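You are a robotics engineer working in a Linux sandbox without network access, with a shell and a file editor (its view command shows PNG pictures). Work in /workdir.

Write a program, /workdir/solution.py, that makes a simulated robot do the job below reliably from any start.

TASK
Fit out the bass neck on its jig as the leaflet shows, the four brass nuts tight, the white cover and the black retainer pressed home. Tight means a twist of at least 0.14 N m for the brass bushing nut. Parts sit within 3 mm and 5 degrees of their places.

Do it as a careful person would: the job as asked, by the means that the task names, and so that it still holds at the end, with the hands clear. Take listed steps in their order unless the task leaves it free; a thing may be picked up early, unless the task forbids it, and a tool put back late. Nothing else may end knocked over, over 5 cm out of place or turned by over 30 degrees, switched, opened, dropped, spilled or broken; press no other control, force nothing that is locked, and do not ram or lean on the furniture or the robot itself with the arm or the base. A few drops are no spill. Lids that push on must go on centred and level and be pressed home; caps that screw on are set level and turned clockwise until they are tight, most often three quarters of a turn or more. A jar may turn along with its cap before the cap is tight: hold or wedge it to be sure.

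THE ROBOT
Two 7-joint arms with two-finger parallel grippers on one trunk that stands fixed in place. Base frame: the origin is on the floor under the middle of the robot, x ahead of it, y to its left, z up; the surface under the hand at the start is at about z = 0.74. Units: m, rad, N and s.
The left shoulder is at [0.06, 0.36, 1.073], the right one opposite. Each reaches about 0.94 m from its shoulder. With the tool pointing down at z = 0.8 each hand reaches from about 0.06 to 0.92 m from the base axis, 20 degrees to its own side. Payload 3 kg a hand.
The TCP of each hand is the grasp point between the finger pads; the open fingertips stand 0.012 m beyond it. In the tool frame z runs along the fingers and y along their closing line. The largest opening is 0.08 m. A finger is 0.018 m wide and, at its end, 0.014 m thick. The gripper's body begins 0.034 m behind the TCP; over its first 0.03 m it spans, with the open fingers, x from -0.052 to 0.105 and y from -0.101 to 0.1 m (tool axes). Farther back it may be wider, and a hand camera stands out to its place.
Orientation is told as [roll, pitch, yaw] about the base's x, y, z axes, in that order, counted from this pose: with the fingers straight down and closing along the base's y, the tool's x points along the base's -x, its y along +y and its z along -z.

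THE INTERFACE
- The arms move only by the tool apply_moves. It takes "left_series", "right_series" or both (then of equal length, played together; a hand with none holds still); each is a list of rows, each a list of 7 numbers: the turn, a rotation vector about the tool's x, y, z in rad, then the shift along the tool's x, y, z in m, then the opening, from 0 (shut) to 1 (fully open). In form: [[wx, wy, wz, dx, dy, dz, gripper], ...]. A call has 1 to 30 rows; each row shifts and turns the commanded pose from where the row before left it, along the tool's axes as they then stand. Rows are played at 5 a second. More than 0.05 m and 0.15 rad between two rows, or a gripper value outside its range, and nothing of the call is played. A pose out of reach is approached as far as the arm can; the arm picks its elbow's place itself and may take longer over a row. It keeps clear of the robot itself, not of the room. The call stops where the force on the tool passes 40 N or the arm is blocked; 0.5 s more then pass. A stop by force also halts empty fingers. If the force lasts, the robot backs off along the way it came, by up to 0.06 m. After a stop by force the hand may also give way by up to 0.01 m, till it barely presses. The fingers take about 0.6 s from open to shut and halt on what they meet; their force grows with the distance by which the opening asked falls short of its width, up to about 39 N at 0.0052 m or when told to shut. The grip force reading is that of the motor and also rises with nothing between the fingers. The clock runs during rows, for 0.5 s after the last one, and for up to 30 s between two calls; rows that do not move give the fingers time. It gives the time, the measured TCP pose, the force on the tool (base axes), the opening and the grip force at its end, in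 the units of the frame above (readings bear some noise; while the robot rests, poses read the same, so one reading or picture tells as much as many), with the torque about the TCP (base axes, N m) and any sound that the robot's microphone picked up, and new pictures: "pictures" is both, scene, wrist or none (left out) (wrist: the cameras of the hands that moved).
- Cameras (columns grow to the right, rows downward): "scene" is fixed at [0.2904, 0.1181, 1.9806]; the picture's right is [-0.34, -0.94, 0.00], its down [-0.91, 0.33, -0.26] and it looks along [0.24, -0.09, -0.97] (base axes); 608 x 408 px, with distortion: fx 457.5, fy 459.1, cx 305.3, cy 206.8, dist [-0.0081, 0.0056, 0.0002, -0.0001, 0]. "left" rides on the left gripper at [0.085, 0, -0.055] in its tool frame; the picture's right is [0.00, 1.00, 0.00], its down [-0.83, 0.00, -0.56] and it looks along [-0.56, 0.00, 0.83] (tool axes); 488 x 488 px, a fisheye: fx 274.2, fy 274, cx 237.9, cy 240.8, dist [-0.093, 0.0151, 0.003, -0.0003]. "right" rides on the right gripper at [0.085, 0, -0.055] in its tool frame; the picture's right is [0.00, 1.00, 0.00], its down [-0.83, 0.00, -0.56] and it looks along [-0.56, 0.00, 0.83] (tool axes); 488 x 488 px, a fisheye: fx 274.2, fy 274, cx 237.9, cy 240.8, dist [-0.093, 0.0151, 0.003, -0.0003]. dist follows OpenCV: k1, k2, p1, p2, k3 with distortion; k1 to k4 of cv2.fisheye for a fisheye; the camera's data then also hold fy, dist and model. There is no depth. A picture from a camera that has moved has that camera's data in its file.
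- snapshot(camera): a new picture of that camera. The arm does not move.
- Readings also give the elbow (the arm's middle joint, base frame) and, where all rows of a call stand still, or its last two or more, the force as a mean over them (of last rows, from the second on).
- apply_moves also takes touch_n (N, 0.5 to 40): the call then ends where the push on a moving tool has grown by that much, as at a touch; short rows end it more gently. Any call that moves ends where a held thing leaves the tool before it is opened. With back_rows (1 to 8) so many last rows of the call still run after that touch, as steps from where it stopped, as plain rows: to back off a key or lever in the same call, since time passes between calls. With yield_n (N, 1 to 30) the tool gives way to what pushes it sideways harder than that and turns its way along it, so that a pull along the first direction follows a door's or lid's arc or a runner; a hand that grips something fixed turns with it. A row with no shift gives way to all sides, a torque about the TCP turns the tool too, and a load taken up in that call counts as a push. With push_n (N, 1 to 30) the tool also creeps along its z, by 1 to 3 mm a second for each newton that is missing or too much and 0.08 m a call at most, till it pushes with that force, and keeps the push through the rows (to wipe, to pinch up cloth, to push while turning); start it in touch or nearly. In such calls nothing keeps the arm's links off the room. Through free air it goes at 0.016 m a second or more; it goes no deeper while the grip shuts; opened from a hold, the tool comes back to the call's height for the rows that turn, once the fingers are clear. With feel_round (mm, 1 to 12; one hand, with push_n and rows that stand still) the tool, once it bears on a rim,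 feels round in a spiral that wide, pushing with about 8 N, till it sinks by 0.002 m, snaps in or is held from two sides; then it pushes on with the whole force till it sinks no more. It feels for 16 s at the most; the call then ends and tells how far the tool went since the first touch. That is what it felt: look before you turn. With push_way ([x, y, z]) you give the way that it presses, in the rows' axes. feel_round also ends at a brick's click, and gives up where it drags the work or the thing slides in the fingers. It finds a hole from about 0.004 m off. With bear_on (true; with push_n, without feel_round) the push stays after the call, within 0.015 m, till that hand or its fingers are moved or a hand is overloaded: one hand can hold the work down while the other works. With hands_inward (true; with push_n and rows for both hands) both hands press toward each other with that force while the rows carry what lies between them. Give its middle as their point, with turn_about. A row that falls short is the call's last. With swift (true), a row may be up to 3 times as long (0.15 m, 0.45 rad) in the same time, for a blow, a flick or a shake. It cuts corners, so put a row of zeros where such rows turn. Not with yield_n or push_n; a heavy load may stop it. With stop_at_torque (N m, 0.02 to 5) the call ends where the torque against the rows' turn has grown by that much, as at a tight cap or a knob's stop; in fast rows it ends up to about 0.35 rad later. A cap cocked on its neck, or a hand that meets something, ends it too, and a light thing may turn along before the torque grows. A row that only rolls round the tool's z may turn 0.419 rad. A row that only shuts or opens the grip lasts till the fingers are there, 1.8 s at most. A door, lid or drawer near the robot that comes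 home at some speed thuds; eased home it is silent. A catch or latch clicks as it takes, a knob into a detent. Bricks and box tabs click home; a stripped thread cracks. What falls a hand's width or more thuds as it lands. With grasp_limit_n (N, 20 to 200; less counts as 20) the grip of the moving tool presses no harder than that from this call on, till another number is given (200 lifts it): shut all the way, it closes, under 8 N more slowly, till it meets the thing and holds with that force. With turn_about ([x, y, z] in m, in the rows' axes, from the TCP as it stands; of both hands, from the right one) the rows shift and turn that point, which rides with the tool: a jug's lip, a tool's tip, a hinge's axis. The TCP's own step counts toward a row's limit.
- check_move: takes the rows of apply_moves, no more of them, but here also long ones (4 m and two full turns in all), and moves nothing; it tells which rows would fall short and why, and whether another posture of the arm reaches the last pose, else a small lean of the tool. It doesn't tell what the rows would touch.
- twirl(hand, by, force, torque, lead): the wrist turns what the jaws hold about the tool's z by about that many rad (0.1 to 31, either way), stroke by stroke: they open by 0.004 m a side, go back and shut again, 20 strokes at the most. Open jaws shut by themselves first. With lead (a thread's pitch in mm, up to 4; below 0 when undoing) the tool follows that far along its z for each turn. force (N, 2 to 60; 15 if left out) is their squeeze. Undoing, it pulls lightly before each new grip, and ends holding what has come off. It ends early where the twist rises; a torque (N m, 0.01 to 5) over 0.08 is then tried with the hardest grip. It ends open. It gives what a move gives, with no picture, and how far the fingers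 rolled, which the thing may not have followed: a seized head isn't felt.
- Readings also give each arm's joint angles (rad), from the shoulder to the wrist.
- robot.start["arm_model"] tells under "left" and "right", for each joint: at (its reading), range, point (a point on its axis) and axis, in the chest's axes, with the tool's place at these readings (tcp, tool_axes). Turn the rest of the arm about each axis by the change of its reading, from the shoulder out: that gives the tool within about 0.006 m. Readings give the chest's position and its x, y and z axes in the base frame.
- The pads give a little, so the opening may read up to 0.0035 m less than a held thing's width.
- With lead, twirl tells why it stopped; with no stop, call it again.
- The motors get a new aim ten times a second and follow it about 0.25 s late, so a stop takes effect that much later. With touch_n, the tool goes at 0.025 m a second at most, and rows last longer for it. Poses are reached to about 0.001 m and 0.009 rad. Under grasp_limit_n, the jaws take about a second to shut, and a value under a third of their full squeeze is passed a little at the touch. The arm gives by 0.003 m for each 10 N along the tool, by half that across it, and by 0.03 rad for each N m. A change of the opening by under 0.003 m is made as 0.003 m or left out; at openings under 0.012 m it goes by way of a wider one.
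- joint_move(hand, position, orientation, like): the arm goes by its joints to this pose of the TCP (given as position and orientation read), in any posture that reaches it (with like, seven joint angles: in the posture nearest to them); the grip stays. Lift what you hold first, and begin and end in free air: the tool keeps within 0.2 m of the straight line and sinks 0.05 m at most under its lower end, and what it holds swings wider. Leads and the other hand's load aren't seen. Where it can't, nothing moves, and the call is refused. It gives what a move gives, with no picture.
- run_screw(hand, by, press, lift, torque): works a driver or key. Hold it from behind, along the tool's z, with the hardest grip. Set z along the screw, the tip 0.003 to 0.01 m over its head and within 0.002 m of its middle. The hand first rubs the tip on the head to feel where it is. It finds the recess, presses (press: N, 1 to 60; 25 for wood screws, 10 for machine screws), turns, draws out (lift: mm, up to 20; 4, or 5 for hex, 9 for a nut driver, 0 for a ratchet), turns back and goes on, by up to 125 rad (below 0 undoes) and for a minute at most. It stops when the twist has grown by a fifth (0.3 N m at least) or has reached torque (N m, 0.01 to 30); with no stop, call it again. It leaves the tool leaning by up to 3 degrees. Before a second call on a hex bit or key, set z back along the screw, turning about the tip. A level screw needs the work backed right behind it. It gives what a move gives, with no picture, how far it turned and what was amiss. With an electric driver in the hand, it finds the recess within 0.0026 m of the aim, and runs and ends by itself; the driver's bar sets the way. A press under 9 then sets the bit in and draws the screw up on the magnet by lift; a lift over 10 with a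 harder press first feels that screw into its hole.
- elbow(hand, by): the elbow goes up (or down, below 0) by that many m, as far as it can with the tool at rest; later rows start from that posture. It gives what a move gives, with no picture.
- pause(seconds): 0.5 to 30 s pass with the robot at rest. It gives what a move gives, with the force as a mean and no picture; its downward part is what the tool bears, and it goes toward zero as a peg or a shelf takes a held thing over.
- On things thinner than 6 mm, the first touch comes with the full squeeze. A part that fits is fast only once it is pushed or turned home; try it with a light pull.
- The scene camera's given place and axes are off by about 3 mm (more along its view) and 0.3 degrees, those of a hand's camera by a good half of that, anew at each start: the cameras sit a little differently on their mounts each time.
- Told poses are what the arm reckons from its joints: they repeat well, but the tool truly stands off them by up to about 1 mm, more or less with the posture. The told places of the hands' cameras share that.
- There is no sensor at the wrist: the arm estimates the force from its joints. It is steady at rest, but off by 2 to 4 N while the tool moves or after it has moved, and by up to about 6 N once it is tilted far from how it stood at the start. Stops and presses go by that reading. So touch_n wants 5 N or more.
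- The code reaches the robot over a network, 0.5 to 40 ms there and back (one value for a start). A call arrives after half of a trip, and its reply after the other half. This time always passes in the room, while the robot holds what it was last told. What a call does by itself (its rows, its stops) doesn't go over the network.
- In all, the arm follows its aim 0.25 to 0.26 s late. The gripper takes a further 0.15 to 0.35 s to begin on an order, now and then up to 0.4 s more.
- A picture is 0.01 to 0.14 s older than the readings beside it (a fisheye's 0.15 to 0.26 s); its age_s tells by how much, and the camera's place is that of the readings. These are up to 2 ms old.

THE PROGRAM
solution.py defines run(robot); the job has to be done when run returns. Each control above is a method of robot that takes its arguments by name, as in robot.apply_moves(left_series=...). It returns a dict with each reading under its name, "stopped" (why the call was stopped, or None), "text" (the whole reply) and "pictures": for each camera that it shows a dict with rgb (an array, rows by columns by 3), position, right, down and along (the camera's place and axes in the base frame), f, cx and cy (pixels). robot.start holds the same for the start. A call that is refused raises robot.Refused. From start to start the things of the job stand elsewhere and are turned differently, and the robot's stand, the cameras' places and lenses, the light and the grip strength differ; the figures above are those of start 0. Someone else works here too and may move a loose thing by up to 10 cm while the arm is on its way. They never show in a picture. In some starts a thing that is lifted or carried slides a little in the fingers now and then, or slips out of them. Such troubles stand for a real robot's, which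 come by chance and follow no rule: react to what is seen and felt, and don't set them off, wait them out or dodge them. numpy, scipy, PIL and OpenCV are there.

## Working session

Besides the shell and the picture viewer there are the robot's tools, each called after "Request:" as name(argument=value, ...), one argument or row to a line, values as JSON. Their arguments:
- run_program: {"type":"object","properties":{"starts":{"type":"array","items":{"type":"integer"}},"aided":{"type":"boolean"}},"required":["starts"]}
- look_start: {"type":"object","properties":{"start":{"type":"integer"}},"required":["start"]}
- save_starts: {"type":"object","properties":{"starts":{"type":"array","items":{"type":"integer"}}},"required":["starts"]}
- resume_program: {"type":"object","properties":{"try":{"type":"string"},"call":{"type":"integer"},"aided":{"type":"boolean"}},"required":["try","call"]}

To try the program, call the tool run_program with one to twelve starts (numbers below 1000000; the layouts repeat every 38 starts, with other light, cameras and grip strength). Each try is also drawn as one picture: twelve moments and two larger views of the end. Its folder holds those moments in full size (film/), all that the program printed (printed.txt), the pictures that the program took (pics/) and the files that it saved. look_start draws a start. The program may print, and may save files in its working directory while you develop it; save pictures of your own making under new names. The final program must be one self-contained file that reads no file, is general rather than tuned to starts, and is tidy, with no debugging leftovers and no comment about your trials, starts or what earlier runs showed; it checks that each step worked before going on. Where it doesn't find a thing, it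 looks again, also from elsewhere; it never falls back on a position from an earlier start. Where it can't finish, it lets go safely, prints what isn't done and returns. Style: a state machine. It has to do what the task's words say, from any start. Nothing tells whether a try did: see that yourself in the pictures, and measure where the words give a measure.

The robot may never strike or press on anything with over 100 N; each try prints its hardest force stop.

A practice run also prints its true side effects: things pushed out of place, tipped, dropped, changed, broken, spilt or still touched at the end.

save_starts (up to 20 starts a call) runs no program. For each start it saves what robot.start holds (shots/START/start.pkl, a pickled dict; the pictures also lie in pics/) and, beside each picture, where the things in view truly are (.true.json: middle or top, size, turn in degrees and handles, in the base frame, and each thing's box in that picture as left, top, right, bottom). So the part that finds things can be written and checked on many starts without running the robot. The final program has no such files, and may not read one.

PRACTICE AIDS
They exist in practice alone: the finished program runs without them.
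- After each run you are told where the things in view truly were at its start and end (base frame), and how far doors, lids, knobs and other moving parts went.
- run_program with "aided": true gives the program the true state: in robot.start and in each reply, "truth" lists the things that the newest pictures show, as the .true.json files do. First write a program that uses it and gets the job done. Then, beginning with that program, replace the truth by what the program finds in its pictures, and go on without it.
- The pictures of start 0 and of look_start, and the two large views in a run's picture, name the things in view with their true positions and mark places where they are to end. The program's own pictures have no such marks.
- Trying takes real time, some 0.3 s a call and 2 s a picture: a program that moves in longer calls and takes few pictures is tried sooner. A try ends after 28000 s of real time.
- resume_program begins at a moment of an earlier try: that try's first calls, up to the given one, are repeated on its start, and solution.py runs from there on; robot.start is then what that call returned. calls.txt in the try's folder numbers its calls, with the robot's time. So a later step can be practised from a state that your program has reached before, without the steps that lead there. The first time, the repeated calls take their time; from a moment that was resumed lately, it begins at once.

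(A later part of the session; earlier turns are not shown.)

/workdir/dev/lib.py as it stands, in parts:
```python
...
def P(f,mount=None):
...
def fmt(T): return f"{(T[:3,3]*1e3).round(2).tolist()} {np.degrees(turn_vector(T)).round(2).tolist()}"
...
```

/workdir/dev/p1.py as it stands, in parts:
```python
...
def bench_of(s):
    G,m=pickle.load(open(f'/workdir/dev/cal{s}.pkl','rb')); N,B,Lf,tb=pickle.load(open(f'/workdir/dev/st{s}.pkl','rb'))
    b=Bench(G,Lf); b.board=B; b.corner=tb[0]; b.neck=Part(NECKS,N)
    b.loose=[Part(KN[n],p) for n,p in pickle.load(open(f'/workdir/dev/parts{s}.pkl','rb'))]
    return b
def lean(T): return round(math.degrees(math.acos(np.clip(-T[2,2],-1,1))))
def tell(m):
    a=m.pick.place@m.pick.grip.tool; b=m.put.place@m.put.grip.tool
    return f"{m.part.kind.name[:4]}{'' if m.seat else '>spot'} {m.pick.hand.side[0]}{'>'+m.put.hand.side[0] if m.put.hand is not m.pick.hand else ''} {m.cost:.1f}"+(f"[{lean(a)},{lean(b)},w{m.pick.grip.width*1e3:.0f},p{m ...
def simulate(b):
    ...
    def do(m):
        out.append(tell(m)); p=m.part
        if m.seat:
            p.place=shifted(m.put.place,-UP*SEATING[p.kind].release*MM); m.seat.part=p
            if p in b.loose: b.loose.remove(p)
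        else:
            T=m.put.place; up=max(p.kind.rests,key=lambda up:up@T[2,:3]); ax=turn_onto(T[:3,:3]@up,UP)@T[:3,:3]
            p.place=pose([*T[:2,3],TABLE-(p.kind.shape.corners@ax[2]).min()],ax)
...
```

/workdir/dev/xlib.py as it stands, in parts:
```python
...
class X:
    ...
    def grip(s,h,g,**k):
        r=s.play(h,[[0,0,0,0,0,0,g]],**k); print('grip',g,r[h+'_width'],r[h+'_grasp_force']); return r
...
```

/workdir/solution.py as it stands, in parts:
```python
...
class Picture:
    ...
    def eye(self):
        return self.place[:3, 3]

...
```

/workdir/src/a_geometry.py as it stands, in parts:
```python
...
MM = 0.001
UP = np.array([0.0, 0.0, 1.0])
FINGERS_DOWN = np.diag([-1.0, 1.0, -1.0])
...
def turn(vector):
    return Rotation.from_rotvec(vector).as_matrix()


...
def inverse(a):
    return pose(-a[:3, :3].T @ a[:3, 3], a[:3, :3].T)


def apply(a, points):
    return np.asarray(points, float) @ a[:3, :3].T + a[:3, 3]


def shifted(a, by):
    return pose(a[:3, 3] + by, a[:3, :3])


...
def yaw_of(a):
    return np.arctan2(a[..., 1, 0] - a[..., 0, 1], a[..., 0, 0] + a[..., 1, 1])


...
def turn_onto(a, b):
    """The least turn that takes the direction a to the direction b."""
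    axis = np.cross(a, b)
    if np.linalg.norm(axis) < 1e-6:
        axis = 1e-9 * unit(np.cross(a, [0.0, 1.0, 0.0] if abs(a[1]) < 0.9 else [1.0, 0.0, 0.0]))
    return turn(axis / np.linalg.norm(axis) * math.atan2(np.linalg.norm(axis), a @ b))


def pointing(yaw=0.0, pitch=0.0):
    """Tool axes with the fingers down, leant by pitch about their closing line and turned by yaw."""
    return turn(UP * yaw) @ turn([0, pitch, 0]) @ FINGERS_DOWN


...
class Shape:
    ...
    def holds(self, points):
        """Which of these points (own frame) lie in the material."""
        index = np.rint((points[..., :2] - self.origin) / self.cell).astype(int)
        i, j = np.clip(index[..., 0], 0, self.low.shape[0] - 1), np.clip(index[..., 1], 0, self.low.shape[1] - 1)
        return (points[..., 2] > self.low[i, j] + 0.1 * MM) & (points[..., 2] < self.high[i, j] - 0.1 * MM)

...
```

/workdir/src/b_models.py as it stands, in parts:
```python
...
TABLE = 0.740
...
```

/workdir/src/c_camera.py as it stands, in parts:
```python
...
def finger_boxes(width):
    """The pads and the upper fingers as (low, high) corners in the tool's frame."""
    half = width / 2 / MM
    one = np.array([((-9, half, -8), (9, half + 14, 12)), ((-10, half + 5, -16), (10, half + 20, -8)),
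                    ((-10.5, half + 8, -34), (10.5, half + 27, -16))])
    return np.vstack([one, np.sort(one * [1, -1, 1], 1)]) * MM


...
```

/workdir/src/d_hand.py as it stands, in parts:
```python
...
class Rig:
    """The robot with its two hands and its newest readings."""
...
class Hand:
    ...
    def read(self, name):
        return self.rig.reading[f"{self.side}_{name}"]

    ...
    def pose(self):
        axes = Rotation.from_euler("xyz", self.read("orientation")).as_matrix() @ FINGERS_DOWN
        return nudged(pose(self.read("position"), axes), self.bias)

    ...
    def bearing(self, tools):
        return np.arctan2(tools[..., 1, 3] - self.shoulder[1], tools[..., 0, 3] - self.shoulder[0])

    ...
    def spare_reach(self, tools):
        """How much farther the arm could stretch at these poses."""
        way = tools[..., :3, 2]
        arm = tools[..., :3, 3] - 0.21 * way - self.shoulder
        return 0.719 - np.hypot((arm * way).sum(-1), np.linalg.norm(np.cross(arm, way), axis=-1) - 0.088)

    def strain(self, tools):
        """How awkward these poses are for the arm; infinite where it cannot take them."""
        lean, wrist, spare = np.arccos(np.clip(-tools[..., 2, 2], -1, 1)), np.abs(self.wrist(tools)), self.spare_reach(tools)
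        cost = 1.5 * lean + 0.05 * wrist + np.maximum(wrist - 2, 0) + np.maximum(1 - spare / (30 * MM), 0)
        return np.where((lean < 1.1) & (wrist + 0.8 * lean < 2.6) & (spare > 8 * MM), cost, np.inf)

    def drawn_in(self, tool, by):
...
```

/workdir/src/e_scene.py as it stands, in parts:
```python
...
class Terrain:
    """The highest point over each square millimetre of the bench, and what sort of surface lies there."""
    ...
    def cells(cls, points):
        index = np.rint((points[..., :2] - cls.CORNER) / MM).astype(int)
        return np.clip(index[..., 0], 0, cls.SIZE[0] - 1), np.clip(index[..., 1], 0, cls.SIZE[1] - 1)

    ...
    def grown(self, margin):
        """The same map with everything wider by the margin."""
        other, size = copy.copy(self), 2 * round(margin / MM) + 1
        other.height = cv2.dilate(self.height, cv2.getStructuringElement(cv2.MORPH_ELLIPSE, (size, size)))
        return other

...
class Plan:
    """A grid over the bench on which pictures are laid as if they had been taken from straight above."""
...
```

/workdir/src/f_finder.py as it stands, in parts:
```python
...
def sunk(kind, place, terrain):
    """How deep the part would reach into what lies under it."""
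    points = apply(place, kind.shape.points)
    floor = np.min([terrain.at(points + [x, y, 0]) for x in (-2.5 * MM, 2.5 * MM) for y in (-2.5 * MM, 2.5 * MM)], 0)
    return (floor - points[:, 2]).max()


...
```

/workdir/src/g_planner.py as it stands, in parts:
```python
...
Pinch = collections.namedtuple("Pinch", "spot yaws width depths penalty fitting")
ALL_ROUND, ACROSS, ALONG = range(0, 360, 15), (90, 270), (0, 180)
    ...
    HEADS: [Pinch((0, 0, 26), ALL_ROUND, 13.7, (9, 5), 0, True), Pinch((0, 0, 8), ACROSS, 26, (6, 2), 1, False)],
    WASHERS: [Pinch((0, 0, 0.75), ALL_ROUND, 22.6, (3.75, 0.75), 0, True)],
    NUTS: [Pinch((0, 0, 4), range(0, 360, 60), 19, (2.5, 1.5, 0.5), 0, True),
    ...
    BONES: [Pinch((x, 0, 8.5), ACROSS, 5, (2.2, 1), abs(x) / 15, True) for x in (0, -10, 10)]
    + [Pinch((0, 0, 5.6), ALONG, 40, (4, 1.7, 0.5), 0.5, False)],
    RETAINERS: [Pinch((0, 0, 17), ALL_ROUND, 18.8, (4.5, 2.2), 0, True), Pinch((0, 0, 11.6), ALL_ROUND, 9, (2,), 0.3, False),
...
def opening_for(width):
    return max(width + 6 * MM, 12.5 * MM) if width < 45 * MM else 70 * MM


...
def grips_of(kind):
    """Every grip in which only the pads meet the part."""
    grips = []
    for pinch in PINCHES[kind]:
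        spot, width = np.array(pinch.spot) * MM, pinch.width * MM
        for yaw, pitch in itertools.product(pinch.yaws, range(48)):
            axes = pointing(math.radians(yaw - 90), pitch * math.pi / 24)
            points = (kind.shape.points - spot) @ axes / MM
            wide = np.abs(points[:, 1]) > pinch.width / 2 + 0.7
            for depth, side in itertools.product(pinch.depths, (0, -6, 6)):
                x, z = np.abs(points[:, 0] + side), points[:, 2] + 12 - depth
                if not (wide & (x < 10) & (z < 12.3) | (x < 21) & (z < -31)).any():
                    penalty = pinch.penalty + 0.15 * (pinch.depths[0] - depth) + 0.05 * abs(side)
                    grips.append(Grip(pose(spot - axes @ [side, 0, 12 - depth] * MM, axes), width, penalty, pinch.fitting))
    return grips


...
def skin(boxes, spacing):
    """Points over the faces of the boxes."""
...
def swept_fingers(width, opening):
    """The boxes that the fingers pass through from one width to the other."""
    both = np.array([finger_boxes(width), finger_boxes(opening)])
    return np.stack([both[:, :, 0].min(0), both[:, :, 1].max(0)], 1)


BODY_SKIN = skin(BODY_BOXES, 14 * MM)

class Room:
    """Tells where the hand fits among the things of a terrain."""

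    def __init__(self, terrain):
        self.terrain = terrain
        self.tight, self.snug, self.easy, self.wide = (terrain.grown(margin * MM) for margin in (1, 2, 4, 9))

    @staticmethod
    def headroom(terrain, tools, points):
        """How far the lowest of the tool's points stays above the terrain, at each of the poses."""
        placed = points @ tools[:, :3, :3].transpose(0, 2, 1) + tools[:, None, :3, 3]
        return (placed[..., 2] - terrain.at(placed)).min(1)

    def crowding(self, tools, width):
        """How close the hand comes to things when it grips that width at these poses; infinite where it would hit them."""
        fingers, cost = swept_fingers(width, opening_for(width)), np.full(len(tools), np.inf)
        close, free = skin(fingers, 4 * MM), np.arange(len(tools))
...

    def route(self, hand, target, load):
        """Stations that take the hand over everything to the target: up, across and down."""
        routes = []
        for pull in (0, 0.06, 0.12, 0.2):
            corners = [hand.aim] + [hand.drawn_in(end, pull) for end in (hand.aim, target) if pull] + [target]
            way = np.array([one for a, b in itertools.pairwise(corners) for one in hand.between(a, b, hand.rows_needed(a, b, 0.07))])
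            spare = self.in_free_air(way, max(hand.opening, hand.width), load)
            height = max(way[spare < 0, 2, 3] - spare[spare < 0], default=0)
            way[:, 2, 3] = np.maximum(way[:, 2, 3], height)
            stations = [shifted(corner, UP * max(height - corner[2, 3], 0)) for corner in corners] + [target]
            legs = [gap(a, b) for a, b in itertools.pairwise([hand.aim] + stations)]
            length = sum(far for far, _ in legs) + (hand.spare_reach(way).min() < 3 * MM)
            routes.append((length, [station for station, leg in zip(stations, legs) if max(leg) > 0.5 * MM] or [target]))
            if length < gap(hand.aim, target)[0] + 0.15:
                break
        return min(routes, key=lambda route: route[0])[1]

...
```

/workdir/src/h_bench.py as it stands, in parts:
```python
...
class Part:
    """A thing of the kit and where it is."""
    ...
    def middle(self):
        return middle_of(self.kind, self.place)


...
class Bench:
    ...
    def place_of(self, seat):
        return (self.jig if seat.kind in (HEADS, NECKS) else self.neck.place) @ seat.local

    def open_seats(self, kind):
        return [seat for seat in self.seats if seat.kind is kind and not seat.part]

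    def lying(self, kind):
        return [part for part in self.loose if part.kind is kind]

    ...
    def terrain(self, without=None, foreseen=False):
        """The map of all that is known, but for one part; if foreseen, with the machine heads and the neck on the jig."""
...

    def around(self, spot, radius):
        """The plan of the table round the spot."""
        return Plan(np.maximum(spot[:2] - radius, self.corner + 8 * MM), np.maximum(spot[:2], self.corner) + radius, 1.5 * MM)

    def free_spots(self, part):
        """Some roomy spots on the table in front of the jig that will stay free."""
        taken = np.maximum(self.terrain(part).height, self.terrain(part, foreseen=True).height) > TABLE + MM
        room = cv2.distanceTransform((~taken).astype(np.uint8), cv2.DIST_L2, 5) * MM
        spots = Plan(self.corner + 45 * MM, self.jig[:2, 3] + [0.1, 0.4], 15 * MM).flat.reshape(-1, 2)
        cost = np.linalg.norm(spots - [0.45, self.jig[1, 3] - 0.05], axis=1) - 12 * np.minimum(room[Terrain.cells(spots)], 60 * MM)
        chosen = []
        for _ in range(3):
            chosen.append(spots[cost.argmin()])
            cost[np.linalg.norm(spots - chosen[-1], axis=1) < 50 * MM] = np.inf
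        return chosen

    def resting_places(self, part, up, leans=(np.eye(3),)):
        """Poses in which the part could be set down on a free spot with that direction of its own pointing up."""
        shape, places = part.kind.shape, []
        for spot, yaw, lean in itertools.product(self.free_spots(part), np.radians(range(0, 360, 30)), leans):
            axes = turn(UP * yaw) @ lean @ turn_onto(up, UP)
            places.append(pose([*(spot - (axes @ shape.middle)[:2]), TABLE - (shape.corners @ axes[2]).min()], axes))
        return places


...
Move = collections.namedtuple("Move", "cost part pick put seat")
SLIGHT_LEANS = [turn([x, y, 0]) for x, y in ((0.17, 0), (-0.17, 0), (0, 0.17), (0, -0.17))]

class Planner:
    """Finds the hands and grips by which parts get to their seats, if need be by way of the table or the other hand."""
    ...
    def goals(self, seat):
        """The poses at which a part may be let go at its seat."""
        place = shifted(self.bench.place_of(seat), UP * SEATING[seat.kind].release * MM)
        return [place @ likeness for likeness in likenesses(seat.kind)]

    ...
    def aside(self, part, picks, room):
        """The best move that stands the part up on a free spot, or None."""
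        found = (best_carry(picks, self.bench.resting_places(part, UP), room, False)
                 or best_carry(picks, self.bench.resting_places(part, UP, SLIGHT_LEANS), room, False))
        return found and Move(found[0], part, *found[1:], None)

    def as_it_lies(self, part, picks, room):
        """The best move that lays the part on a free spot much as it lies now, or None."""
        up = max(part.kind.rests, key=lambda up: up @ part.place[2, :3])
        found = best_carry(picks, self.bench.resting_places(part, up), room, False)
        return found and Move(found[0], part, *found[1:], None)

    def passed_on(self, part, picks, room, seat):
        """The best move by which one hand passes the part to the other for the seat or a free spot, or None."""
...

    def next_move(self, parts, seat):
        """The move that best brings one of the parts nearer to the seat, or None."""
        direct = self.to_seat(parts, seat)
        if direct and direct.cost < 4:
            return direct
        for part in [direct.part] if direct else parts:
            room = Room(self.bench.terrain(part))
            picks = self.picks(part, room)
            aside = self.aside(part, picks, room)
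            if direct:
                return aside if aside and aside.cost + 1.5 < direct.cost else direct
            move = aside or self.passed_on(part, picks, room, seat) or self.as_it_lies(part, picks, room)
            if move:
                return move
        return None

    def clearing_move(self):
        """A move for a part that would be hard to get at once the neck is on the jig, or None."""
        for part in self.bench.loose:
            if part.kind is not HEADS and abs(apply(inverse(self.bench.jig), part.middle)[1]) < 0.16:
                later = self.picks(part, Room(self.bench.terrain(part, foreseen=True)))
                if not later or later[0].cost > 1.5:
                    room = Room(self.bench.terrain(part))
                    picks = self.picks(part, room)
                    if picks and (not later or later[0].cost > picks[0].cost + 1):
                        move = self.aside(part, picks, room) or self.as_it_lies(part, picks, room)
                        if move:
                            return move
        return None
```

View /workdir/view/a.png

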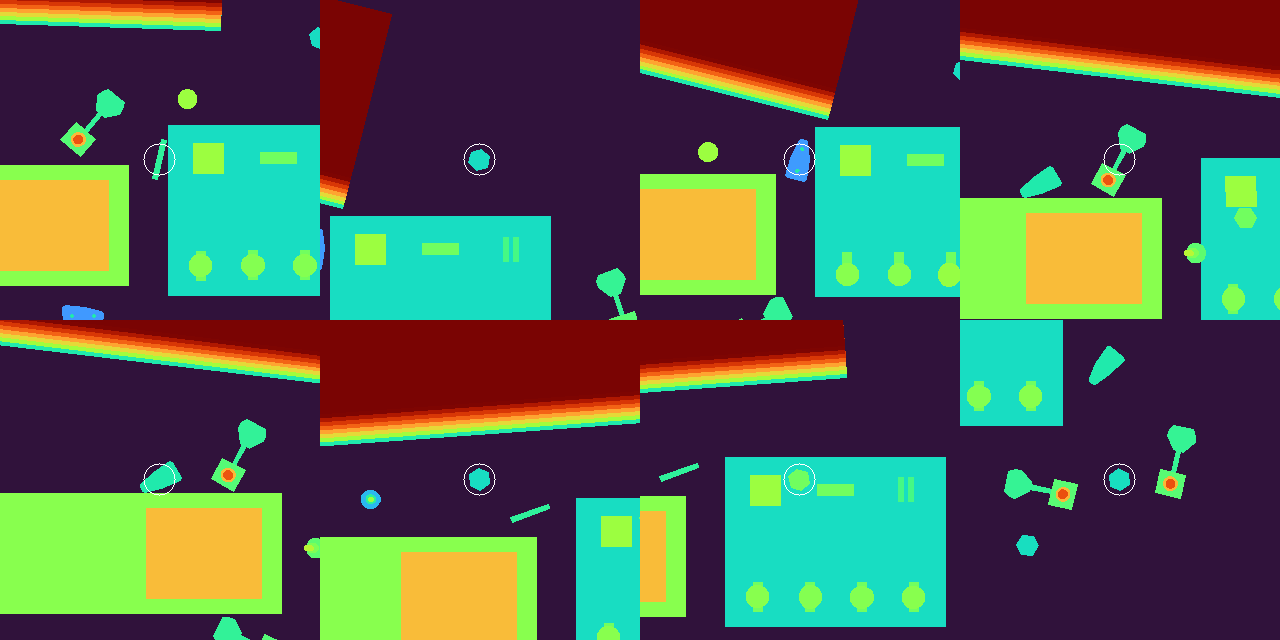

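```bash
cd /workdir; python3 - <<'E'
p='src/d_hand.py'; s=open(p).read()
s=s.replace('''        lean, wrist, spare = np.arccos(np.clip(-tools[..., 2, 2], -1, 1)), np.abs(self.wrist(tools)), self.spare_reach(tools)
        cost = 1.5 * lean + 0.05 * wrist + np.maximum(wrist - 2, 0) + np.maximum(1 - spare / (30 * MM), 0)
        return np.where((lean < 1.1) & (wrist + 0.8 * lean < 2.6) & (spare > 8 * MM), cost, np.inf)
''','''        lean, bearing, spare = np.arccos(np.clip(-tools[..., 2, 2], -1, 1)), self.bearing(tools), self.spare_reach(tools)
        sideways = tools[..., 1, 2] * np.cos(bearing) - tools[..., 0, 2] * np.sin(bearing)
        wrist = np.abs(self.wrist(tools)) + 0.8 * np.abs(sideways)
        cost = 1.5 * lean + 0.05 * wrist + np.maximum(wrist - 2, 0) + np.maximum(1 - spare / (30 * MM), 0)
        return np.where((lean < 1.1) & (wrist < 2.65) & (spare > 6 * MM), cost, np.inf)
''')
open(p,'w').write(s)
p='src/g_planner.py'; s=open(p).read()
s=s.replace("WASHERS: [Pinch((0, 0, 0.75), ALL_ROUND, 22.6, (3.75, 0.75), 0, True)],","WASHERS: [Pinch((0, 0, 0.75), ALL_ROUND, 22.6, (3.75,), 0, True), Pinch((0, 0, 0.75), ALL_ROUND, 22.6, (0.75,), 2.5, True)],")
s=s.replace("+ [Pinch((0, 0, 5.6), ALONG, 40, (4, 1.7, 0.5), 0.5, False)],","+ [Pinch((0, 0, 9.6), ACROSS, 5, (0.9,), 1, True), Pinch((0, 0, 5.6), ALONG, 40, (4, 1.7, 0.5), 0.5, False)],")
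s=s.replace("return max(width + 6 * MM, 12.5 * MM) if width < 45 * MM else 70 * MM","return width + 6 * MM if width < 45 * MM else 70 * MM")
open(p,'w').write(s)
p='src/h_bench.py'; s=open(p).read()
s=s.replace('''SLIGHT_LEANS =''','''# How a part is dragged out of a tight place: by which hand, from which pose of its shut fingers on the part, how far.
Drag = collections.namedtuple("Drag", "cost part hand tool shift")
SLIGHT_LEANS =''')
s=s.replace('''    def next_move(self''','''    def dragged(self, part, room):
        """The best way to drag the part along the bench to where it can be gripped, or None."""
        points = apply(part.place, part.kind.shape.points)
        top = np.r_[part.middle[:2], points[:, 2].max()]
        leant = [(pointing(yaw, pitch), pitch) for yaw in np.radians(range(0, 360, 15)) for pitch in (0, -0.2, 0.2, -0.4, 0.4, -0.6, 0.6)]
        tools = np.array([pose(top - axes @ [9 * MM * np.sign(-pitch), 0, 12 * MM], axes) for axes, pitch in leant])
        sunk_now, drags = max(sunk(part.kind, part.place, room.terrain), 0), []
        for angle in yaw_of(self.bench.jig) + np.radians(range(0, 360, 15)):
            costs = np.array([hand.strain(tools) for hand in self.hands])
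            for step in range(21):
                shift = step * 8 * MM * np.array([math.cos(angle), math.sin(angle), 0])
                place, moved = shifted(part.place, shift), pose(shift) @ tools
                costs = np.maximum(costs, [hand.strain(moved) for hand in self.hands])
                open_to = np.isfinite(costs).any(0)
                costs[:, open_to] += np.where(np.isfinite(room.crowding(moved[open_to], 0)), 0, np.inf)
                if sunk(part.kind, place, room.terrain) > sunk_now + MM or np.isinf(costs.min()) or not self.bench.bears(top + shift):
                    break
                picks = self.picks(Part(part.kind, place), room) if step in (3, 6, 10, 15, 20) else []
                if picks:
                    hand, tool = np.unravel_index(costs.argmin(), costs.shape)
                    drags.append(Drag(costs.min() + picks[0].cost + 0.06 * step, part, self.hands[hand], tools[tool], shift))
        return min(drags, key=lambda drag: drag.cost, default=None)

    def next_move(self''')
s=s.replace('''            move = aside or self.passed_on(part, picks, room, seat) or self.as_it_lies(part, picks, room)
''','''            move = aside or self.passed_on(part, picks, room, seat) or self.as_it_lies(part, picks, room) or self.dragged(part, room)
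''')
a=s.index("    def clearing_move")
s=s[:a]+'''    def clearing_move(self):
        """A move for a part that would be hard to get at once the machine heads and the neck are on the jig, or None."""
        for part in self.bench.loose:
            if abs(apply(inverse(self.bench.jig), part.middle)[1]) < 0.16:
                later = self.picks(part, Room(self.bench.terrain(part, foreseen=True)))
                if later and later[0].cost < 1.5:
                    continue
                room = Room(self.bench.terrain(part))
                picks = self.picks(part, room)
                if not later or picks and later[0].cost > picks[0].cost + 1:
                    move = self.aside(part, picks, room) or self.as_it_lies(part, picks, room)
                    move = move or not later and self.dragged(part, room)
                    if move:
                        return move
        return None
'''
s=s.replace('''    def around(self, spot''','''    def bears(self, spot):
        """Whether the spot lies well within the table's edges."""
        return (spot[:2] > self.corner + 30 * MM).all()

    def around(self, spot''')
open(p,'w').write(s)
p='dev/p1.py'; s=open(p).read()
s=s.replace('''def tell(m):
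''','''def tell(m):
    if isinstance(m,Drag): return f"DRAG {m.part.kind.name} {m.hand.side} {m.cost:.1f} lean {lean(m.tool)} by {(m.shift*1e3).round()}"
''').replace('''        if m.seat:
''','''        if isinstance(m,Drag): p.place=shifted(p.place,m.shift)
        elif m.seat:
''')
open(p,'w').write(s)
E
cd dev; cat > /tmp/d.py <<'E'
from p1 import *
b=bench_of(2); rig=Rig(FakeRobot); P=Planner(rig.hands,b)
for part in b.lying(WASHERS):
    room=Room(b.terrain(part)); pk=P.picks(part,room); print(fmt(part.place),[(round(p.cost,2),p.grip.penalty) for p in pk[:4]])
print(pointing(0,.3)@[9,0,12],pointing(0,.3)@[-9,0,12])
E
PYTHONPATH=. python3 /tmp/d.py;  OMP_NUM_THREADS=1 OPENBLAS_NUM_THREADS=1 timeout 570 python3 p1.py 2 10 19 20 24
```

```text
{'neck': 452, 'machine head': 2774, 'washer': 6912, 'brass nut': 6048, 'bone nut': 2880, 'retainer': 7264, 'cover': 1152} 0.9923253059387207
== 2 7s |; mach r 0.1; mach r 0.1; mach r 0.1; mach r 0.1; neck l 0.9; wash r 0.9[0,0,w23,p0.3]; wash r 0.1; wash r 0.0; wash r 0.1; bras r 0.0; bras r 0.2[0,0,w19,p0.1]; bras r 0.4[0,0,w19,p0.3]; bras r 1.9[26,15,w19,p0.3]; bone r 0.1; reta r 0.0; cove r 0.6[0,0,w22,p0.3]
== 10 9s mach>spot r 0.6[7,7,w14,p0.0]; cove>spot r 0.8[0,0,w40,p0.7]; |; mach r 0.0; mach r 0.1; mach r 0.4; mach r 0.1; neck l 0.9; wash r 0.1; wash r 0.1; wash r 0.4; wash r 2.2[15,15,w23,p0.3]; bras r 0.0; bras r 0.0; bras r 0.3; bras r 0.9[7,8,w19,p0.0]; bone l 2.2[0,0,w5,p1.0]; reta r 0.4[7,8,w19,p0.0]; cove r>l 1.1[0,0,w40,p0.7]
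== 19 12s DRAG cover right 2.2 lean 23 by [ 6. 23.  0.]; reta>spot r 1.3[15,15,w19,p0.0]; |; mach r 0.0; mach r 0.1; mach r 0.5[8,8,w14,p0.0]; mach r 0.4[0,0,w14,p0.3]; neck l 0.9; wash r 0.4[0,0,w23,p0.3]; wash r 0.4[0,0,w23,p0.3]; wash r 0.9[8,8,w23,p0.0]; wash r 0.5[5,0,w23,p0.3]; bras r 0.1; bras r 0.0; bras r 0.5[8,8,w19,p0.0]; bras r 3.1[38,38,w19,p0.3]; bone r 1.0[7,8,w5,p0.2]; reta r 0.0; **NO PLAN cover**
== 20 18s mach>spot r 0.1; DRAG cover right 0.3 lean 0 by [ 17. -17.   0.]; cove>spot r 0.0; bras>spot r 1.1[0,0,w21,p1.1]; |; mach r 0.0; mach r 0.1; mach r 0.1; mach r 0.1; neck l 0.9; wash r 0.9[0,0,w23,p0.3]; wash r 0.1; wash r 0.0; wash r 0.0; bras r 0.0; bras r 0.0; bras r 0.0; bras r 0.0; bone r 0.1; reta r>l 2.3[12,0,w19,p0.3]; cove>spot r 0.0; cove>spot r 0.0; cove>spot r 0.0; cove>spot r 0.0; cove>spot r 0.0; cove>spot r 0.0; cove>spot r 0.0; cove>spot r 0.0
== 24 22s bone>spot r 1.6[15,15,w40,p0.8]; |; mach r 0.0; mach r 0.1; mach r 0.5[7,8,w14,p0.0]; mach r 0.1; neck l 0.9; wash r 0.9[0,0,w23,p0.3]; wash r 0.1; wash r 0.5[8,8,w23,p0.0]; wash r 0.1; bras r 0.3[0,0,w19,p0.3]; bras r 0.0; bras r 0.4[7,8,w19,p0.0]; **NO PLAN brass nut**; bone l 0.9; reta l>r 2.1[0,0,w9,p0.6]; cove r 1.3[8,8,w22,p0.2]Traceback (most recent call last):
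  File "/tmp/d.py", line 1, in <module>
    from p1 import *
  File "/workdir/dev/p1.py", line 2, in <module>
    from lib import *
  File "/workdir/dev/lib.py", line 4, in <module>
    for _f in sorted(glob.glob('/workdir/src/*.py')): exec(compile(open(_f).read(),_f,'exec'))
                                                      ~~~~^^^^^^^^^^^^^^^^^^^^^^^^^^^^^^^^^^^^
  File "/workdir/src/a_geometry.py", line 8, in <module>
    import cv2
ModuleNotFoundError: No module named 'cv2'
```

```bash
cd /workdir/dev; cat > d.py <<'E'
from p1 import *
b=bench_of(2); rig=Rig(FakeRobot); P=Planner(rig.hands,b)
for part in b.lying(WASHERS):
    room=Room(b.terrain(part)); pk=P.picks(part,room); print(fmt(part.place),[(round(p.cost,2),p.grip.penalty) for p in pk[:4]])
print(pointing(0,.3)@[9,0,12],pointing(0,.3)@[-9,0,12])
def why(room,tools,width):
    f=swept_fingers(width,opening_for(width))
    return [(room.headroom(room.tight,tools,skin(f,4*MM))*1e3).round(1),(room.headroom(room.wide,tools,BODY_SKIN)*1e3).round(1)]
b=bench_of(24); P=Planner(rig.hands,b); part=[p for p in b.lying(NUTS) if p.place[0,3]>.83][0]; room=Room(b.terrain(part))
for h in rig.hands:
    gs=[g for g in grips_of(NUTS) if np.isfinite(h.strain(part.place@g.tool))]; T=part.place@np.array([g.tool for g in gs]); a,c=why(room,T,.019)
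    i=np.nonzero(a>-.2)[0]; i=i[np.argsort(-c[i])][:5]; print(h.side,len(gs),[(lean(T[k]),round(math.degrees(yaw_of(T[k][:3,:3]@FINGERS_DOWN))),a[k],c[k]) for k in i])
b=bench_of(20); simulate(b); P=Planner(rig.hands,b); part=b.lying(COVERS)[0]; room=Room(b.terrain(part)); seat=b.open_seats(COVERS)[0]
print(fmt(part.place),fmt(b.place_of(seat)))
for h in rig.hands:
    gs=[g for g in grips_of(COVERS) if g.fitting]
    for nm,pl in (('pick',[part.place]),('put',P.goals(seat))):
        H=holds(h,gs,pl,room); print(h.side,nm,len(H),[(round(x.cost,2),lean(x.place@x.grip.tool),round(float(h.wrist(x.place@x.grip.tool)),1)) for x in H[:6]])
E
python3 d.py
```

```text
[574.65, -177.12, 755.93] [-0.0, -0.0, -0.0] [(np.float64(0.06), 0.0), (np.float64(0.12), 0.0), (np.float64(0.25), 0.0), (np.float64(0.25), 0.0)]
[574.28, -229.27, 755.93] [-0.0, 0.0, -0.0] [(np.float64(0.05), 0.0), (np.float64(0.21), 0.0), (np.float64(0.25), 0.0), (np.float64(0.25), 0.0)]
[574.41, -332.42, 756.02] [-0.0, -0.0, 0.0] [(np.float64(0.04), 0.0), (np.float64(0.24), 0.0), (np.float64(0.24), 0.0), (np.float64(0.34), 0.30000000000000004)]
[574.02, -280.74, 756.03] [-0.0, 0.0, -0.0] [(np.float64(0.05), 0.0), (np.float64(0.24), 0.0), (np.float64(0.24), 0.0), (np.float64(0.31), 0.0)]
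[-12.14427088   0.          -8.80435601] [  5.05178592   0.         -14.12371973]
right 307 [(30, -175, np.float64(2.0), np.float64(-5.6)), (30, 170, np.float64(2.0), np.float64(-5.6)), (30, -160, np.float64(2.0), np.float64(-5.6)), (30, -175, np.float64(1.2), np.float64(-6.5)), (30, 170, np.float64(0.3), np.float64(-7.3))]
left 330 [(30, -175, np.float64(2.0), np.float64(-5.6)), (30, 170, np.float64(2.0), np.float64(-5.6)), (30, -175, np.float64(1.2), np.float64(-6.5)), (30, -175, np.float64(0.3), np.float64(-7.3)), (30, 170, np.float64(0.3), np.float64(-7.3))]
[475.93, -166.13, 740.0] [-0.0, 0.0, 60.0] [663.72, 1.53, 791.3] [-0.0, -0.0, -90.04]
right pick 57 [(np.float64(0.01), 0, -0.2), (np.float64(0.21), 7, -0.2), (np.float64(0.21), 8, -0.2), (np.float64(0.26), 0, -0.2), (np.float64(0.31), 0, -0.2), (np.float64(0.31), 0, -0.2)]
right put 19 [(np.float64(0.01), 0, 0.2), (np.float64(0.26), 0, 0.2), (np.float64(0.31), 0, 0.2), (np.float64(0.31), 0, 0.2), (np.float64(0.46), 8, 0.2), (np.float64(0.46), 8, 0.2)]
left pick 57 [(np.float64(0.42), 0, -0.4), (np.float64(0.62), 7, -0.4), (np.float64(0.62), 8, -0.4), (np.float64(0.67), 0, -0.4), (np.float64(0.72), 0, -0.4), (np.float64(0.72), 0, -0.4)]
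left put 19 [(np.float64(0.41), 0, -0.3), (np.float64(0.66), 0, -0.3), (np.float64(0.71), 0, -0.3), (np.float64(0.71), 0, -0.3), (np.float64(0.86), 8, -0.3), (np.float64(0.86), 8, -0.3)]
```

```bash
cd /workdir; python3 - <<'E'
p='src/g_planner.py'; s=open(p).read()
s=s.replace("itertools.product(pinch.yaws, range(48))","itertools.product(pinch.yaws, range(0, 360, 5))").replace("pitch * math.pi / 24)","math.radians(pitch))")
s=s.replace("BODY_SKIN = skin(BODY_BOXES, 14 * MM)","BODY_SKIN = skin(BODY_BOXES, 12 * MM)")
s=s.replace("self.tight, self.snug, self.easy, self.wide = (terrain.grown(margin * MM) for margin in (1, 2, 4, 9))","self.grown = {margin: terrain.grown(margin * MM) for margin in (1, 2, 3, 4, 9)}")
a=s.index("    @staticmethod\n    def headroom"); b=s.index("    def route(")
s=s[:a]+'''    def headroom(self, margin, tools, points):
        """How far the lowest of the tool's points stays above things widened by the margin (mm), at each of the poses."""
        placed = points @ tools[:, :3, :3].transpose(0, 2, 1) + tools[:, None, :3, 3]
        return (placed[..., 2] - self.grown[margin].at(placed)).min(1)

    def crowding(self, tools, width):
        """How close the hand comes to things when it grips that width at these poses; infinite where it would hit them."""
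        boxes, cost = swept_fingers(width, opening_for(width)), np.full(len(tools), np.inf)
        fingers, free = skin(boxes, 4 * MM), np.arange(len(tools))
        for margin, points, least in ((1, skin(boxes, 1), -0.2), (4, skin(BODY_BOXES, 1), 3), (1, fingers, -0.2), (4, BODY_SKIN, 3)):
            free = free[self.headroom(margin, tools[free], points) > least * MM]
        cost[free] = sum(toll * (self.headroom(margin, tools[free], points) < least * MM)
                         for margin, points, least, toll in ((2, fingers, -0.2, 1), (3, fingers, -0.2, 0.5), (9, BODY_SKIN, 6, 1)))
        return cost

    def in_free_air(self, tools, opening, load=np.zeros((0, 3))):
        """By how much the hand and its load have more than enough height at these poses."""
        points = np.vstack([skin(finger_boxes(opening), 9 * MM), BODY_SKIN, load])
        return self.headroom(9, np.array(tools), points) - 12 * MM

'''+s[b:]
open(p,'w').write(s)
p='src/h_bench.py'; s=open(p).read()
s=s.replace('''    def resting_places(self, part, up, leans=(np.eye(3),)):
        """Poses in which the part could be set down on a free spot with that direction of its own pointing up."""
        shape, places = part.kind.shape, []
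        for spot, yaw, lean in itertools.product(self.free_spots(part), np.radians(range(0, 360, 30)), leans):
            axes = turn(UP * yaw) @ lean @ turn_onto(up, UP)
''','''    def resting_places(self, part, up=UP, leans=(np.eye(3),)):
        """Poses in which the part could be set down on a free spot with that direction of its own pointing up."""
        shape, places = part.kind.shape, []
        widest = 60 if part.kind is COVERS and up is UP else 180
        for spot, yaw, lean in itertools.product(self.free_spots(part), np.radians(range(-widest, widest + 1, 30)), leans):
            axes = turn(UP * (yaw_of(self.jig) + yaw)) @ lean @ turn_onto(up, UP)
''')
s=s.replace("resting_places(part, UP),","resting_places(part),").replace("resting_places(part, UP, SLIGHT_LEANS)","resting_places(part, leans=SLIGHT_LEANS)")
open(p,'w').write(s)
E
cd dev; OMP_NUM_THREADS=1 OPENBLAS_NUM_THREADS=1 timeout 570 python3 p1.py 2 10 19 20 24
```

```text
{'neck': 666, 'machine head': 4188, 'washer': 10368, 'brass nut': 9072, 'bone nut': 4320, 'retainer': 11008, 'cover': 1728} 1.549673318862915
== 2 11s |; mach r 0.1; mach r 0.1; mach r 0.1; mach r 0.1; neck l 0.9; wash r 0.8[0,0,w23,p0.3]; wash r 0.1; wash r 0.0; wash r 0.0; bras r 0.0; bras r 0.3[5,5,w19,p0.0]; bras r 0.1; bras r 1.8[22,20,w19,p0.6]; bone r 0.1; reta r 0.0; cove r 0.6[0,0,w22,p0.3]
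== 10 15s mach>spot r 0.6[10,10,w14,p0.0]; cove>spot r 0.8[0,0,w22,p0.2]; cove>spot r 0.3[0,0,w22,p0.2]; cove>spot r 0.3[0,0,w22,p0.2]; cove>spot r 0.3[0,0,w22,p0.2]; cove>spot r 0.3[0,0,w22,p0.2]; |; mach r 0.0; mach r 0.1; mach r 0.4[5,5,w14,p0.0]; mach r 0.1; neck l 0.9; wash r 0.4[0,0,w23,p0.3]; wash r 0.0; wash r 0.3; wash r 0.0; bras r 0.0; bras r 0.0; bras r 0.8[10,10,w19,p0.0]; bras r 0.0; bone l 2.2[0,0,w5,p1.0]; reta r 0.4[5,5,w19,p0.0]; cove r>l 2.2[0,0,w40,p0.7]
== 19 14s DRAG cover right 3.4 lean 11 by [-80.   0.   0.]; cove>spot r 2.5[0,0,w40,p1.0]; reta>spot r 1.3[15,15,w19,p0.0]; |; mach r 0.0; mach r 0.1; mach r 0.5[5,5,w14,p0.0]; mach r 0.4[0,0,w14,p0.3]; neck l 0.9; wash r 0.0; wash r 0.3[0,0,w23,p0.3]; wash r 0.4[5,5,w23,p0.0]; wash r 0.2[5,0,w23,p0.0]; bras r 0.1; bras r 0.0; bras r 0.3[5,5,w19,p0.0]; bras r 3.1[35,35,w19,p0.3]; bone r 0.9[10,10,w5,p0.2]; reta r 0.0; cove r>l 1.5[0,0,w40,p0.7]
== 20 22s mach>spot r 0.1; DRAG cover right 0.3 lean 0 by [ 17. -17.   0.]; cove>spot r 0.1; bras>spot r 1.1[0,0,w21,p1.1]; |; mach r 0.0; mach r 0.1; mach r 0.1; mach r 0.1; neck l 0.9; wash r 0.8[0,0,w23,p0.3]; wash r 0.0; wash r 0.0; wash r 0.0; bras r 0.0; bras r 0.1; bras r 0.0; bras r 0.0; bone r 0.1; reta r>l 2.3[12,0,w19,p0.3]; cove r 0.1
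== 24 16s bone>spot r 1.6[10,10,w40,p0.8]; bras>spot r 3.6[25,25,w19,p0.3]; |; mach r 0.0; mach r 0.1; mach r 0.5[5,5,w14,p0.0]; mach r 0.1; neck l 0.9; wash r 0.3[0,0,w23,p0.3]; wash r 0.0; wash r 0.5[5,5,w23,p0.0]; wash r 0.0; bras r 0.0; bras r 0.3[0,0,w19,p0.3]; bras r 0.4[5,5,w19,p0.0]; bras r 0.0; bone l 0.9; reta l>r 1.8[5,0,w5,p0.8]; cove r 1.2[10,10,w22,p0.2]
```

```bash
cd /workdir; python3 - <<'E'
p='src/g_planner.py'; s=open(p).read()
s=s.replace('''        cost[free] = sum(toll * (self.headroom(margin, tools[free], points) < least * MM)
                         for margin, points, least, toll in ((2, fingers, -0.2, 1), (3, fingers, -0.2, 0.5), (9, BODY_SKIN, 6, 1)))
''','''        opened = skin(finger_boxes(opening_for(width)), 4 * MM)
        cost[free] = sum(toll * (self.headroom(margin, tools[free], points) < least * MM)
                         for margin, points, least, toll in ((2, opened, -0.2, 1), (4, opened, -0.2, 0.5), (9, BODY_SKIN, 6, 1)))
''').replace("(1, 2, 3, 4, 9)","(1, 2, 4, 9)")
open(p,'w').write(s)
p='src/h_bench.py'; s=open(p).read()
a=s.index("    def free_spots"); b=s.index("        chosen = []")
s=s[:a]+'''    def free_spots(self, part):
        """Some roomy spots on the table in front of the jig that will stay free."""
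        now, later = self.terrain(part).height, self.terrain(part, foreseen=True).height
        spots = Plan(self.corner + 40 * MM, self.jig[:2, 3] + [0.1, 0.4], 15 * MM).flat.reshape(-1, 2)
        cost = np.linalg.norm(spots - [0.45, self.jig[1, 3] - 0.05], axis=1)
        for free, enough in ((np.maximum(now, later) < TABLE + MM, 55), (later < TABLE + 38 * MM, 115)):
            room = cv2.distanceTransform(free.astype(np.uint8), cv2.DIST_L2, 5)[Terrain.cells(spots)]
            cost += np.maximum(1 - room / enough, 0) * 2
'''+s[b:]
open(p,'w').write(s)
E
cd dev; OMP_NUM_THREADS=1 OPENBLAS_NUM_THREADS=1 timeout 570 python3 p1.py
```

```text
{'neck': 666, 'machine head': 4188, 'washer': 10368, 'brass nut': 9072, 'bone nut': 4320, 'retainer': 11008, 'cover': 1728} 1.5157837867736816
== 2 9s |; mach r 0.1; mach r 0.1; mach r 0.1; mach r 0.1; neck l 0.9; wash r 0.3[0,0,w23,p0.3]; wash r 0.0; wash r 0.0; wash r 0.0; bras r 0.0; bras r 0.3[5,5,w19,p0.0]; bras r 0.4[0,0,w19,p0.3]; bras r 1.9[26,15,w19,p0.3]; bone r 0.1; reta r 0.0; cove r 0.6[0,0,w22,p0.3]
== 9 11s bras>spot r 3.0[20,20,w19,p0.6]; |; mach r 0.0; mach r 0.1; mach r 0.1; mach r 0.1; neck l 0.9; wash r 0.3[0,0,w23,p0.3]; wash r 0.0; wash r 0.0; wash r 0.0; bras r 0.0; bras r 0.0; bras r 0.0; bras r 0.0; bone r 2.0[21,35,w5,p0.5]; reta r 0.0; cove r 0.1
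== 10 11s mach>spot r 0.6[10,10,w14,p0.0]; cove>spot r 0.8[0,0,w40,p0.7]; |; mach r 0.0; mach r 0.1; mach r 0.4[5,5,w14,p0.0]; mach r 0.1; neck l 0.9; wash r 0.4[0,0,w23,p0.3]; wash r 0.0; wash r 0.3; wash r 0.0; bras r 0.0; bras r 0.0; bras r 0.8[10,10,w19,p0.0]; bras r 0.0; bone l 2.2[0,0,w5,p1.0]; reta r 0.4[5,5,w19,p0.0]; cove r>l 1.1[0,0,w40,p0.7]
== 12 9s |; mach r 0.0; mach r 0.2; mach r 0.1; mach r 0.0; neck l 0.9; wash r 0.3[0,0,w23,p0.3]; wash r 0.0; wash r 0.0; wash r 0.0; bras r 0.0; bras r 0.0; bras r 0.0; bras r 1.4[20,20,w19,p0.3]; bone r 0.1; reta r 2.4[23,40,w19,p0.6]; cove l 1.7[5,5,w22,p0.5]
== 15 11s |; mach r 0.0; mach r 0.1; mach r 0.1; mach r 0.1; neck l 0.9; wash r 0.4[0,0,w23,p0.3]; wash r 0.1; wash r 0.0; wash r 0.0; bras r 0.0; bras r 0.5[0,0,w19,p0.5]; bras r 0.0; bras r 0.3[5,5,w19,p0.0]; bone r 0.3; reta l 0.9; cove>spot r 1.2[8,10,w40,p0.7]; cove r 0.1
== 18 11s |; mach r 0.0; mach r 0.1; mach r 0.3[5,5,w14,p0.0]; mach r 0.1; neck l 0.9; wash r 0.0; wash r 0.3[5,5,w23,p0.0]; wash r 0.3[7,5,w23,p0.0]; wash r 0.0; bras r 0.4[5,5,w19,p0.0]; bras r 0.0; bras r 0.9[5,5,w19,p0.6]; bras l 2.4[5,5,w19,p0.3]; bone r 1.1[3,10,w5,p0.2]; reta r 0.0; cove r 0.8
== 19 15s DRAG cover right 3.4 lean 11 by [-80.   0.   0.]; cove>spot r 2.5[0,0,w40,p1.0]; reta>spot r 1.3[15,15,w19,p0.0]; |; mach r 0.0; mach r 0.1; mach r 0.5[5,5,w14,p0.0]; mach r 0.4[0,0,w14,p0.3]; neck l 0.9; wash r 0.0; wash r 0.3[0,0,w23,p0.3]; wash r 0.4[5,5,w23,p0.0]; wash r 0.2[5,0,w23,p0.0]; bras r 0.1; bras r 0.0; bras r 0.3[5,5,w19,p0.0]; bras r 3.1[35,35,w19,p0.3]; bone r 0.9[10,10,w5,p0.2]; reta r 0.0; cove r>l 1.5[0,0,w40,p0.7]
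== 20 22s mach>spot r 0.1; DRAG cover right 0.3 lean 0 by [ 17. -17.   0.]; cove>spot r 0.1; bras>spot r 1.1[0,0,w21,p1.1]; |; mach r 0.0; mach r 0.1; mach r 0.1; mach r 0.1; neck l 0.9; wash r 0.3[0,0,w23,p0.3]; wash r 0.0; wash r 0.0; wash r 0.0; bras r 0.0; bras r 0.0; bras r 0.0; bras r 0.0; bone r 0.1; reta r>l 2.3[12,0,w19,p0.3]; cove r 0.3
== 21 12s bras>spot r 1.4[10,10,w21,p0.8]; |; mach r 0.0; mach r 0.0; mach r 0.1; mach r 0.1; neck l 0.9; wash r 0.1; wash r 0.0; wash r 0.1[3,0,w23,p0.0]; wash r 1.2[15,15,w23,p0.3]; bras r 0.0; bras r 0.7[5,5,w19,p0.3]; bras r 0.0; bras r 1.6[5,5,w19,p0.6]; bone r 0.4[5,5,w5,p0.0]; reta r 0.0; cove>spot r 2.4[25,25,w40,p0.3]; cove r 0.0
== 24 18s bone>spot r 1.6[10,10,w40,p0.8]; bras>spot r 3.6[25,25,w19,p0.3]; |; mach r 0.0; mach r 0.1; mach r 0.5[5,5,w14,p0.0]; mach r 0.1; neck l 0.9; wash r 0.3[0,0,w23,p0.3]; wash r 0.0; wash r 0.4[5,5,w23,p0.0]; wash r 0.0; bras r 0.0; bras r 0.3[0,0,w19,p0.3]; bras r 0.4[5,5,w19,p0.0]; bras r 0.0; bone l 0.9; reta l>r 1.8[5,0,w5,p0.8]; cove r 1.2[10,10,w22,p0.2]
== 25 12s bras>spot r 0.6[10,10,w19,p0.0]; |; mach r 0.1; mach r 0.1; mach r 0.0; mach r 0.1; neck l 0.9; wash r 0.3[0,0,w23,p0.3]; wash r 0.0; wash r 0.0; wash r 0.0; bras r 0.0; bras r 0.0; bras r 0.0; bras r 1.7[15,15,w19,p0.1]; bone r 0.1; reta r 0.0; cove>spot r 1.1[19,10,w40,p0.3]; cove r 0.1
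== 32 10s |; mach r 0.0; mach r 0.1; mach r 0.1; mach r 0.1; neck l 0.9; wash r 0.3[0,0,w23,p0.3]; wash r 0.0; wash r 0.0; wash r 0.0; bras r 0.0; bras r 0.0; bras r 0.0; bras r 2.1[17,40,w19,p0.6]; bone r 2.3[30,30,w5,p0.5]; reta l 1.4[0,0,w19,p0.3]; cove r 0.4
```

```bash
cd /workdir/dev; cat > d.py <<'E'
from p1 import *
b=bench_of(2); rig=Rig(FakeRobot); P=Planner(rig.hands,b)
for K in (HEADS,NECKS):
    for seat in b.open_seats(K):
        p=b.neck if K is NECKS else b.lying(K)[0]; p.place=b.place_of(seat); seat.part=p
        if p in b.loose: b.loose.remove(p)
part=b.lying(WASHERS)[0]; room=Room(b.terrain(part)); pk=P.picks(part,room); seat=b.open_seats(WASHERS)[0]
for p in pk[:6]:
    H=holds(p.hand,[p.grip],P.goals(seat),room); print(p.cost,p.grip.penalty,[h.cost for h in H])
T=np.array(P.goals(seat))@pk[0].grip.tool; print(rig.right.strain(T).round(2), room.crowding(T,.0226))
E
python3 d.py
```

```text
0.3056149485454109 0.0 []
0.3432953406653039 0.30000000000000004 [np.float64(0.3025889629874467)]
0.43679254898415254 0.0 []
0.47448095233660537 0.30000000000000004 []
0.5679644139926784 0.0 []
0.6056647275490401 0.30000000000000004 []
[ inf 0.84 0.56 0.36 0.34 0.33 0.31 0.3  0.29 0.28 0.27 0.28 0.3  0.31
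 0.32 0.34 0.35 0.36 0.54 0.79  inf  inf  inf  inf  inf  inf  inf  inf
  inf  inf  inf  inf  inf  inf  inf  inf  inf  inf  inf  inf  inf  inf
  inf  inf  inf  inf  inf  inf] [inf inf inf inf inf inf inf inf inf inf inf inf inf inf inf inf inf inf
 inf inf inf inf inf inf inf inf inf inf inf inf inf inf inf inf inf inf
 inf inf inf inf inf inf inf inf inf inf inf inf]
```

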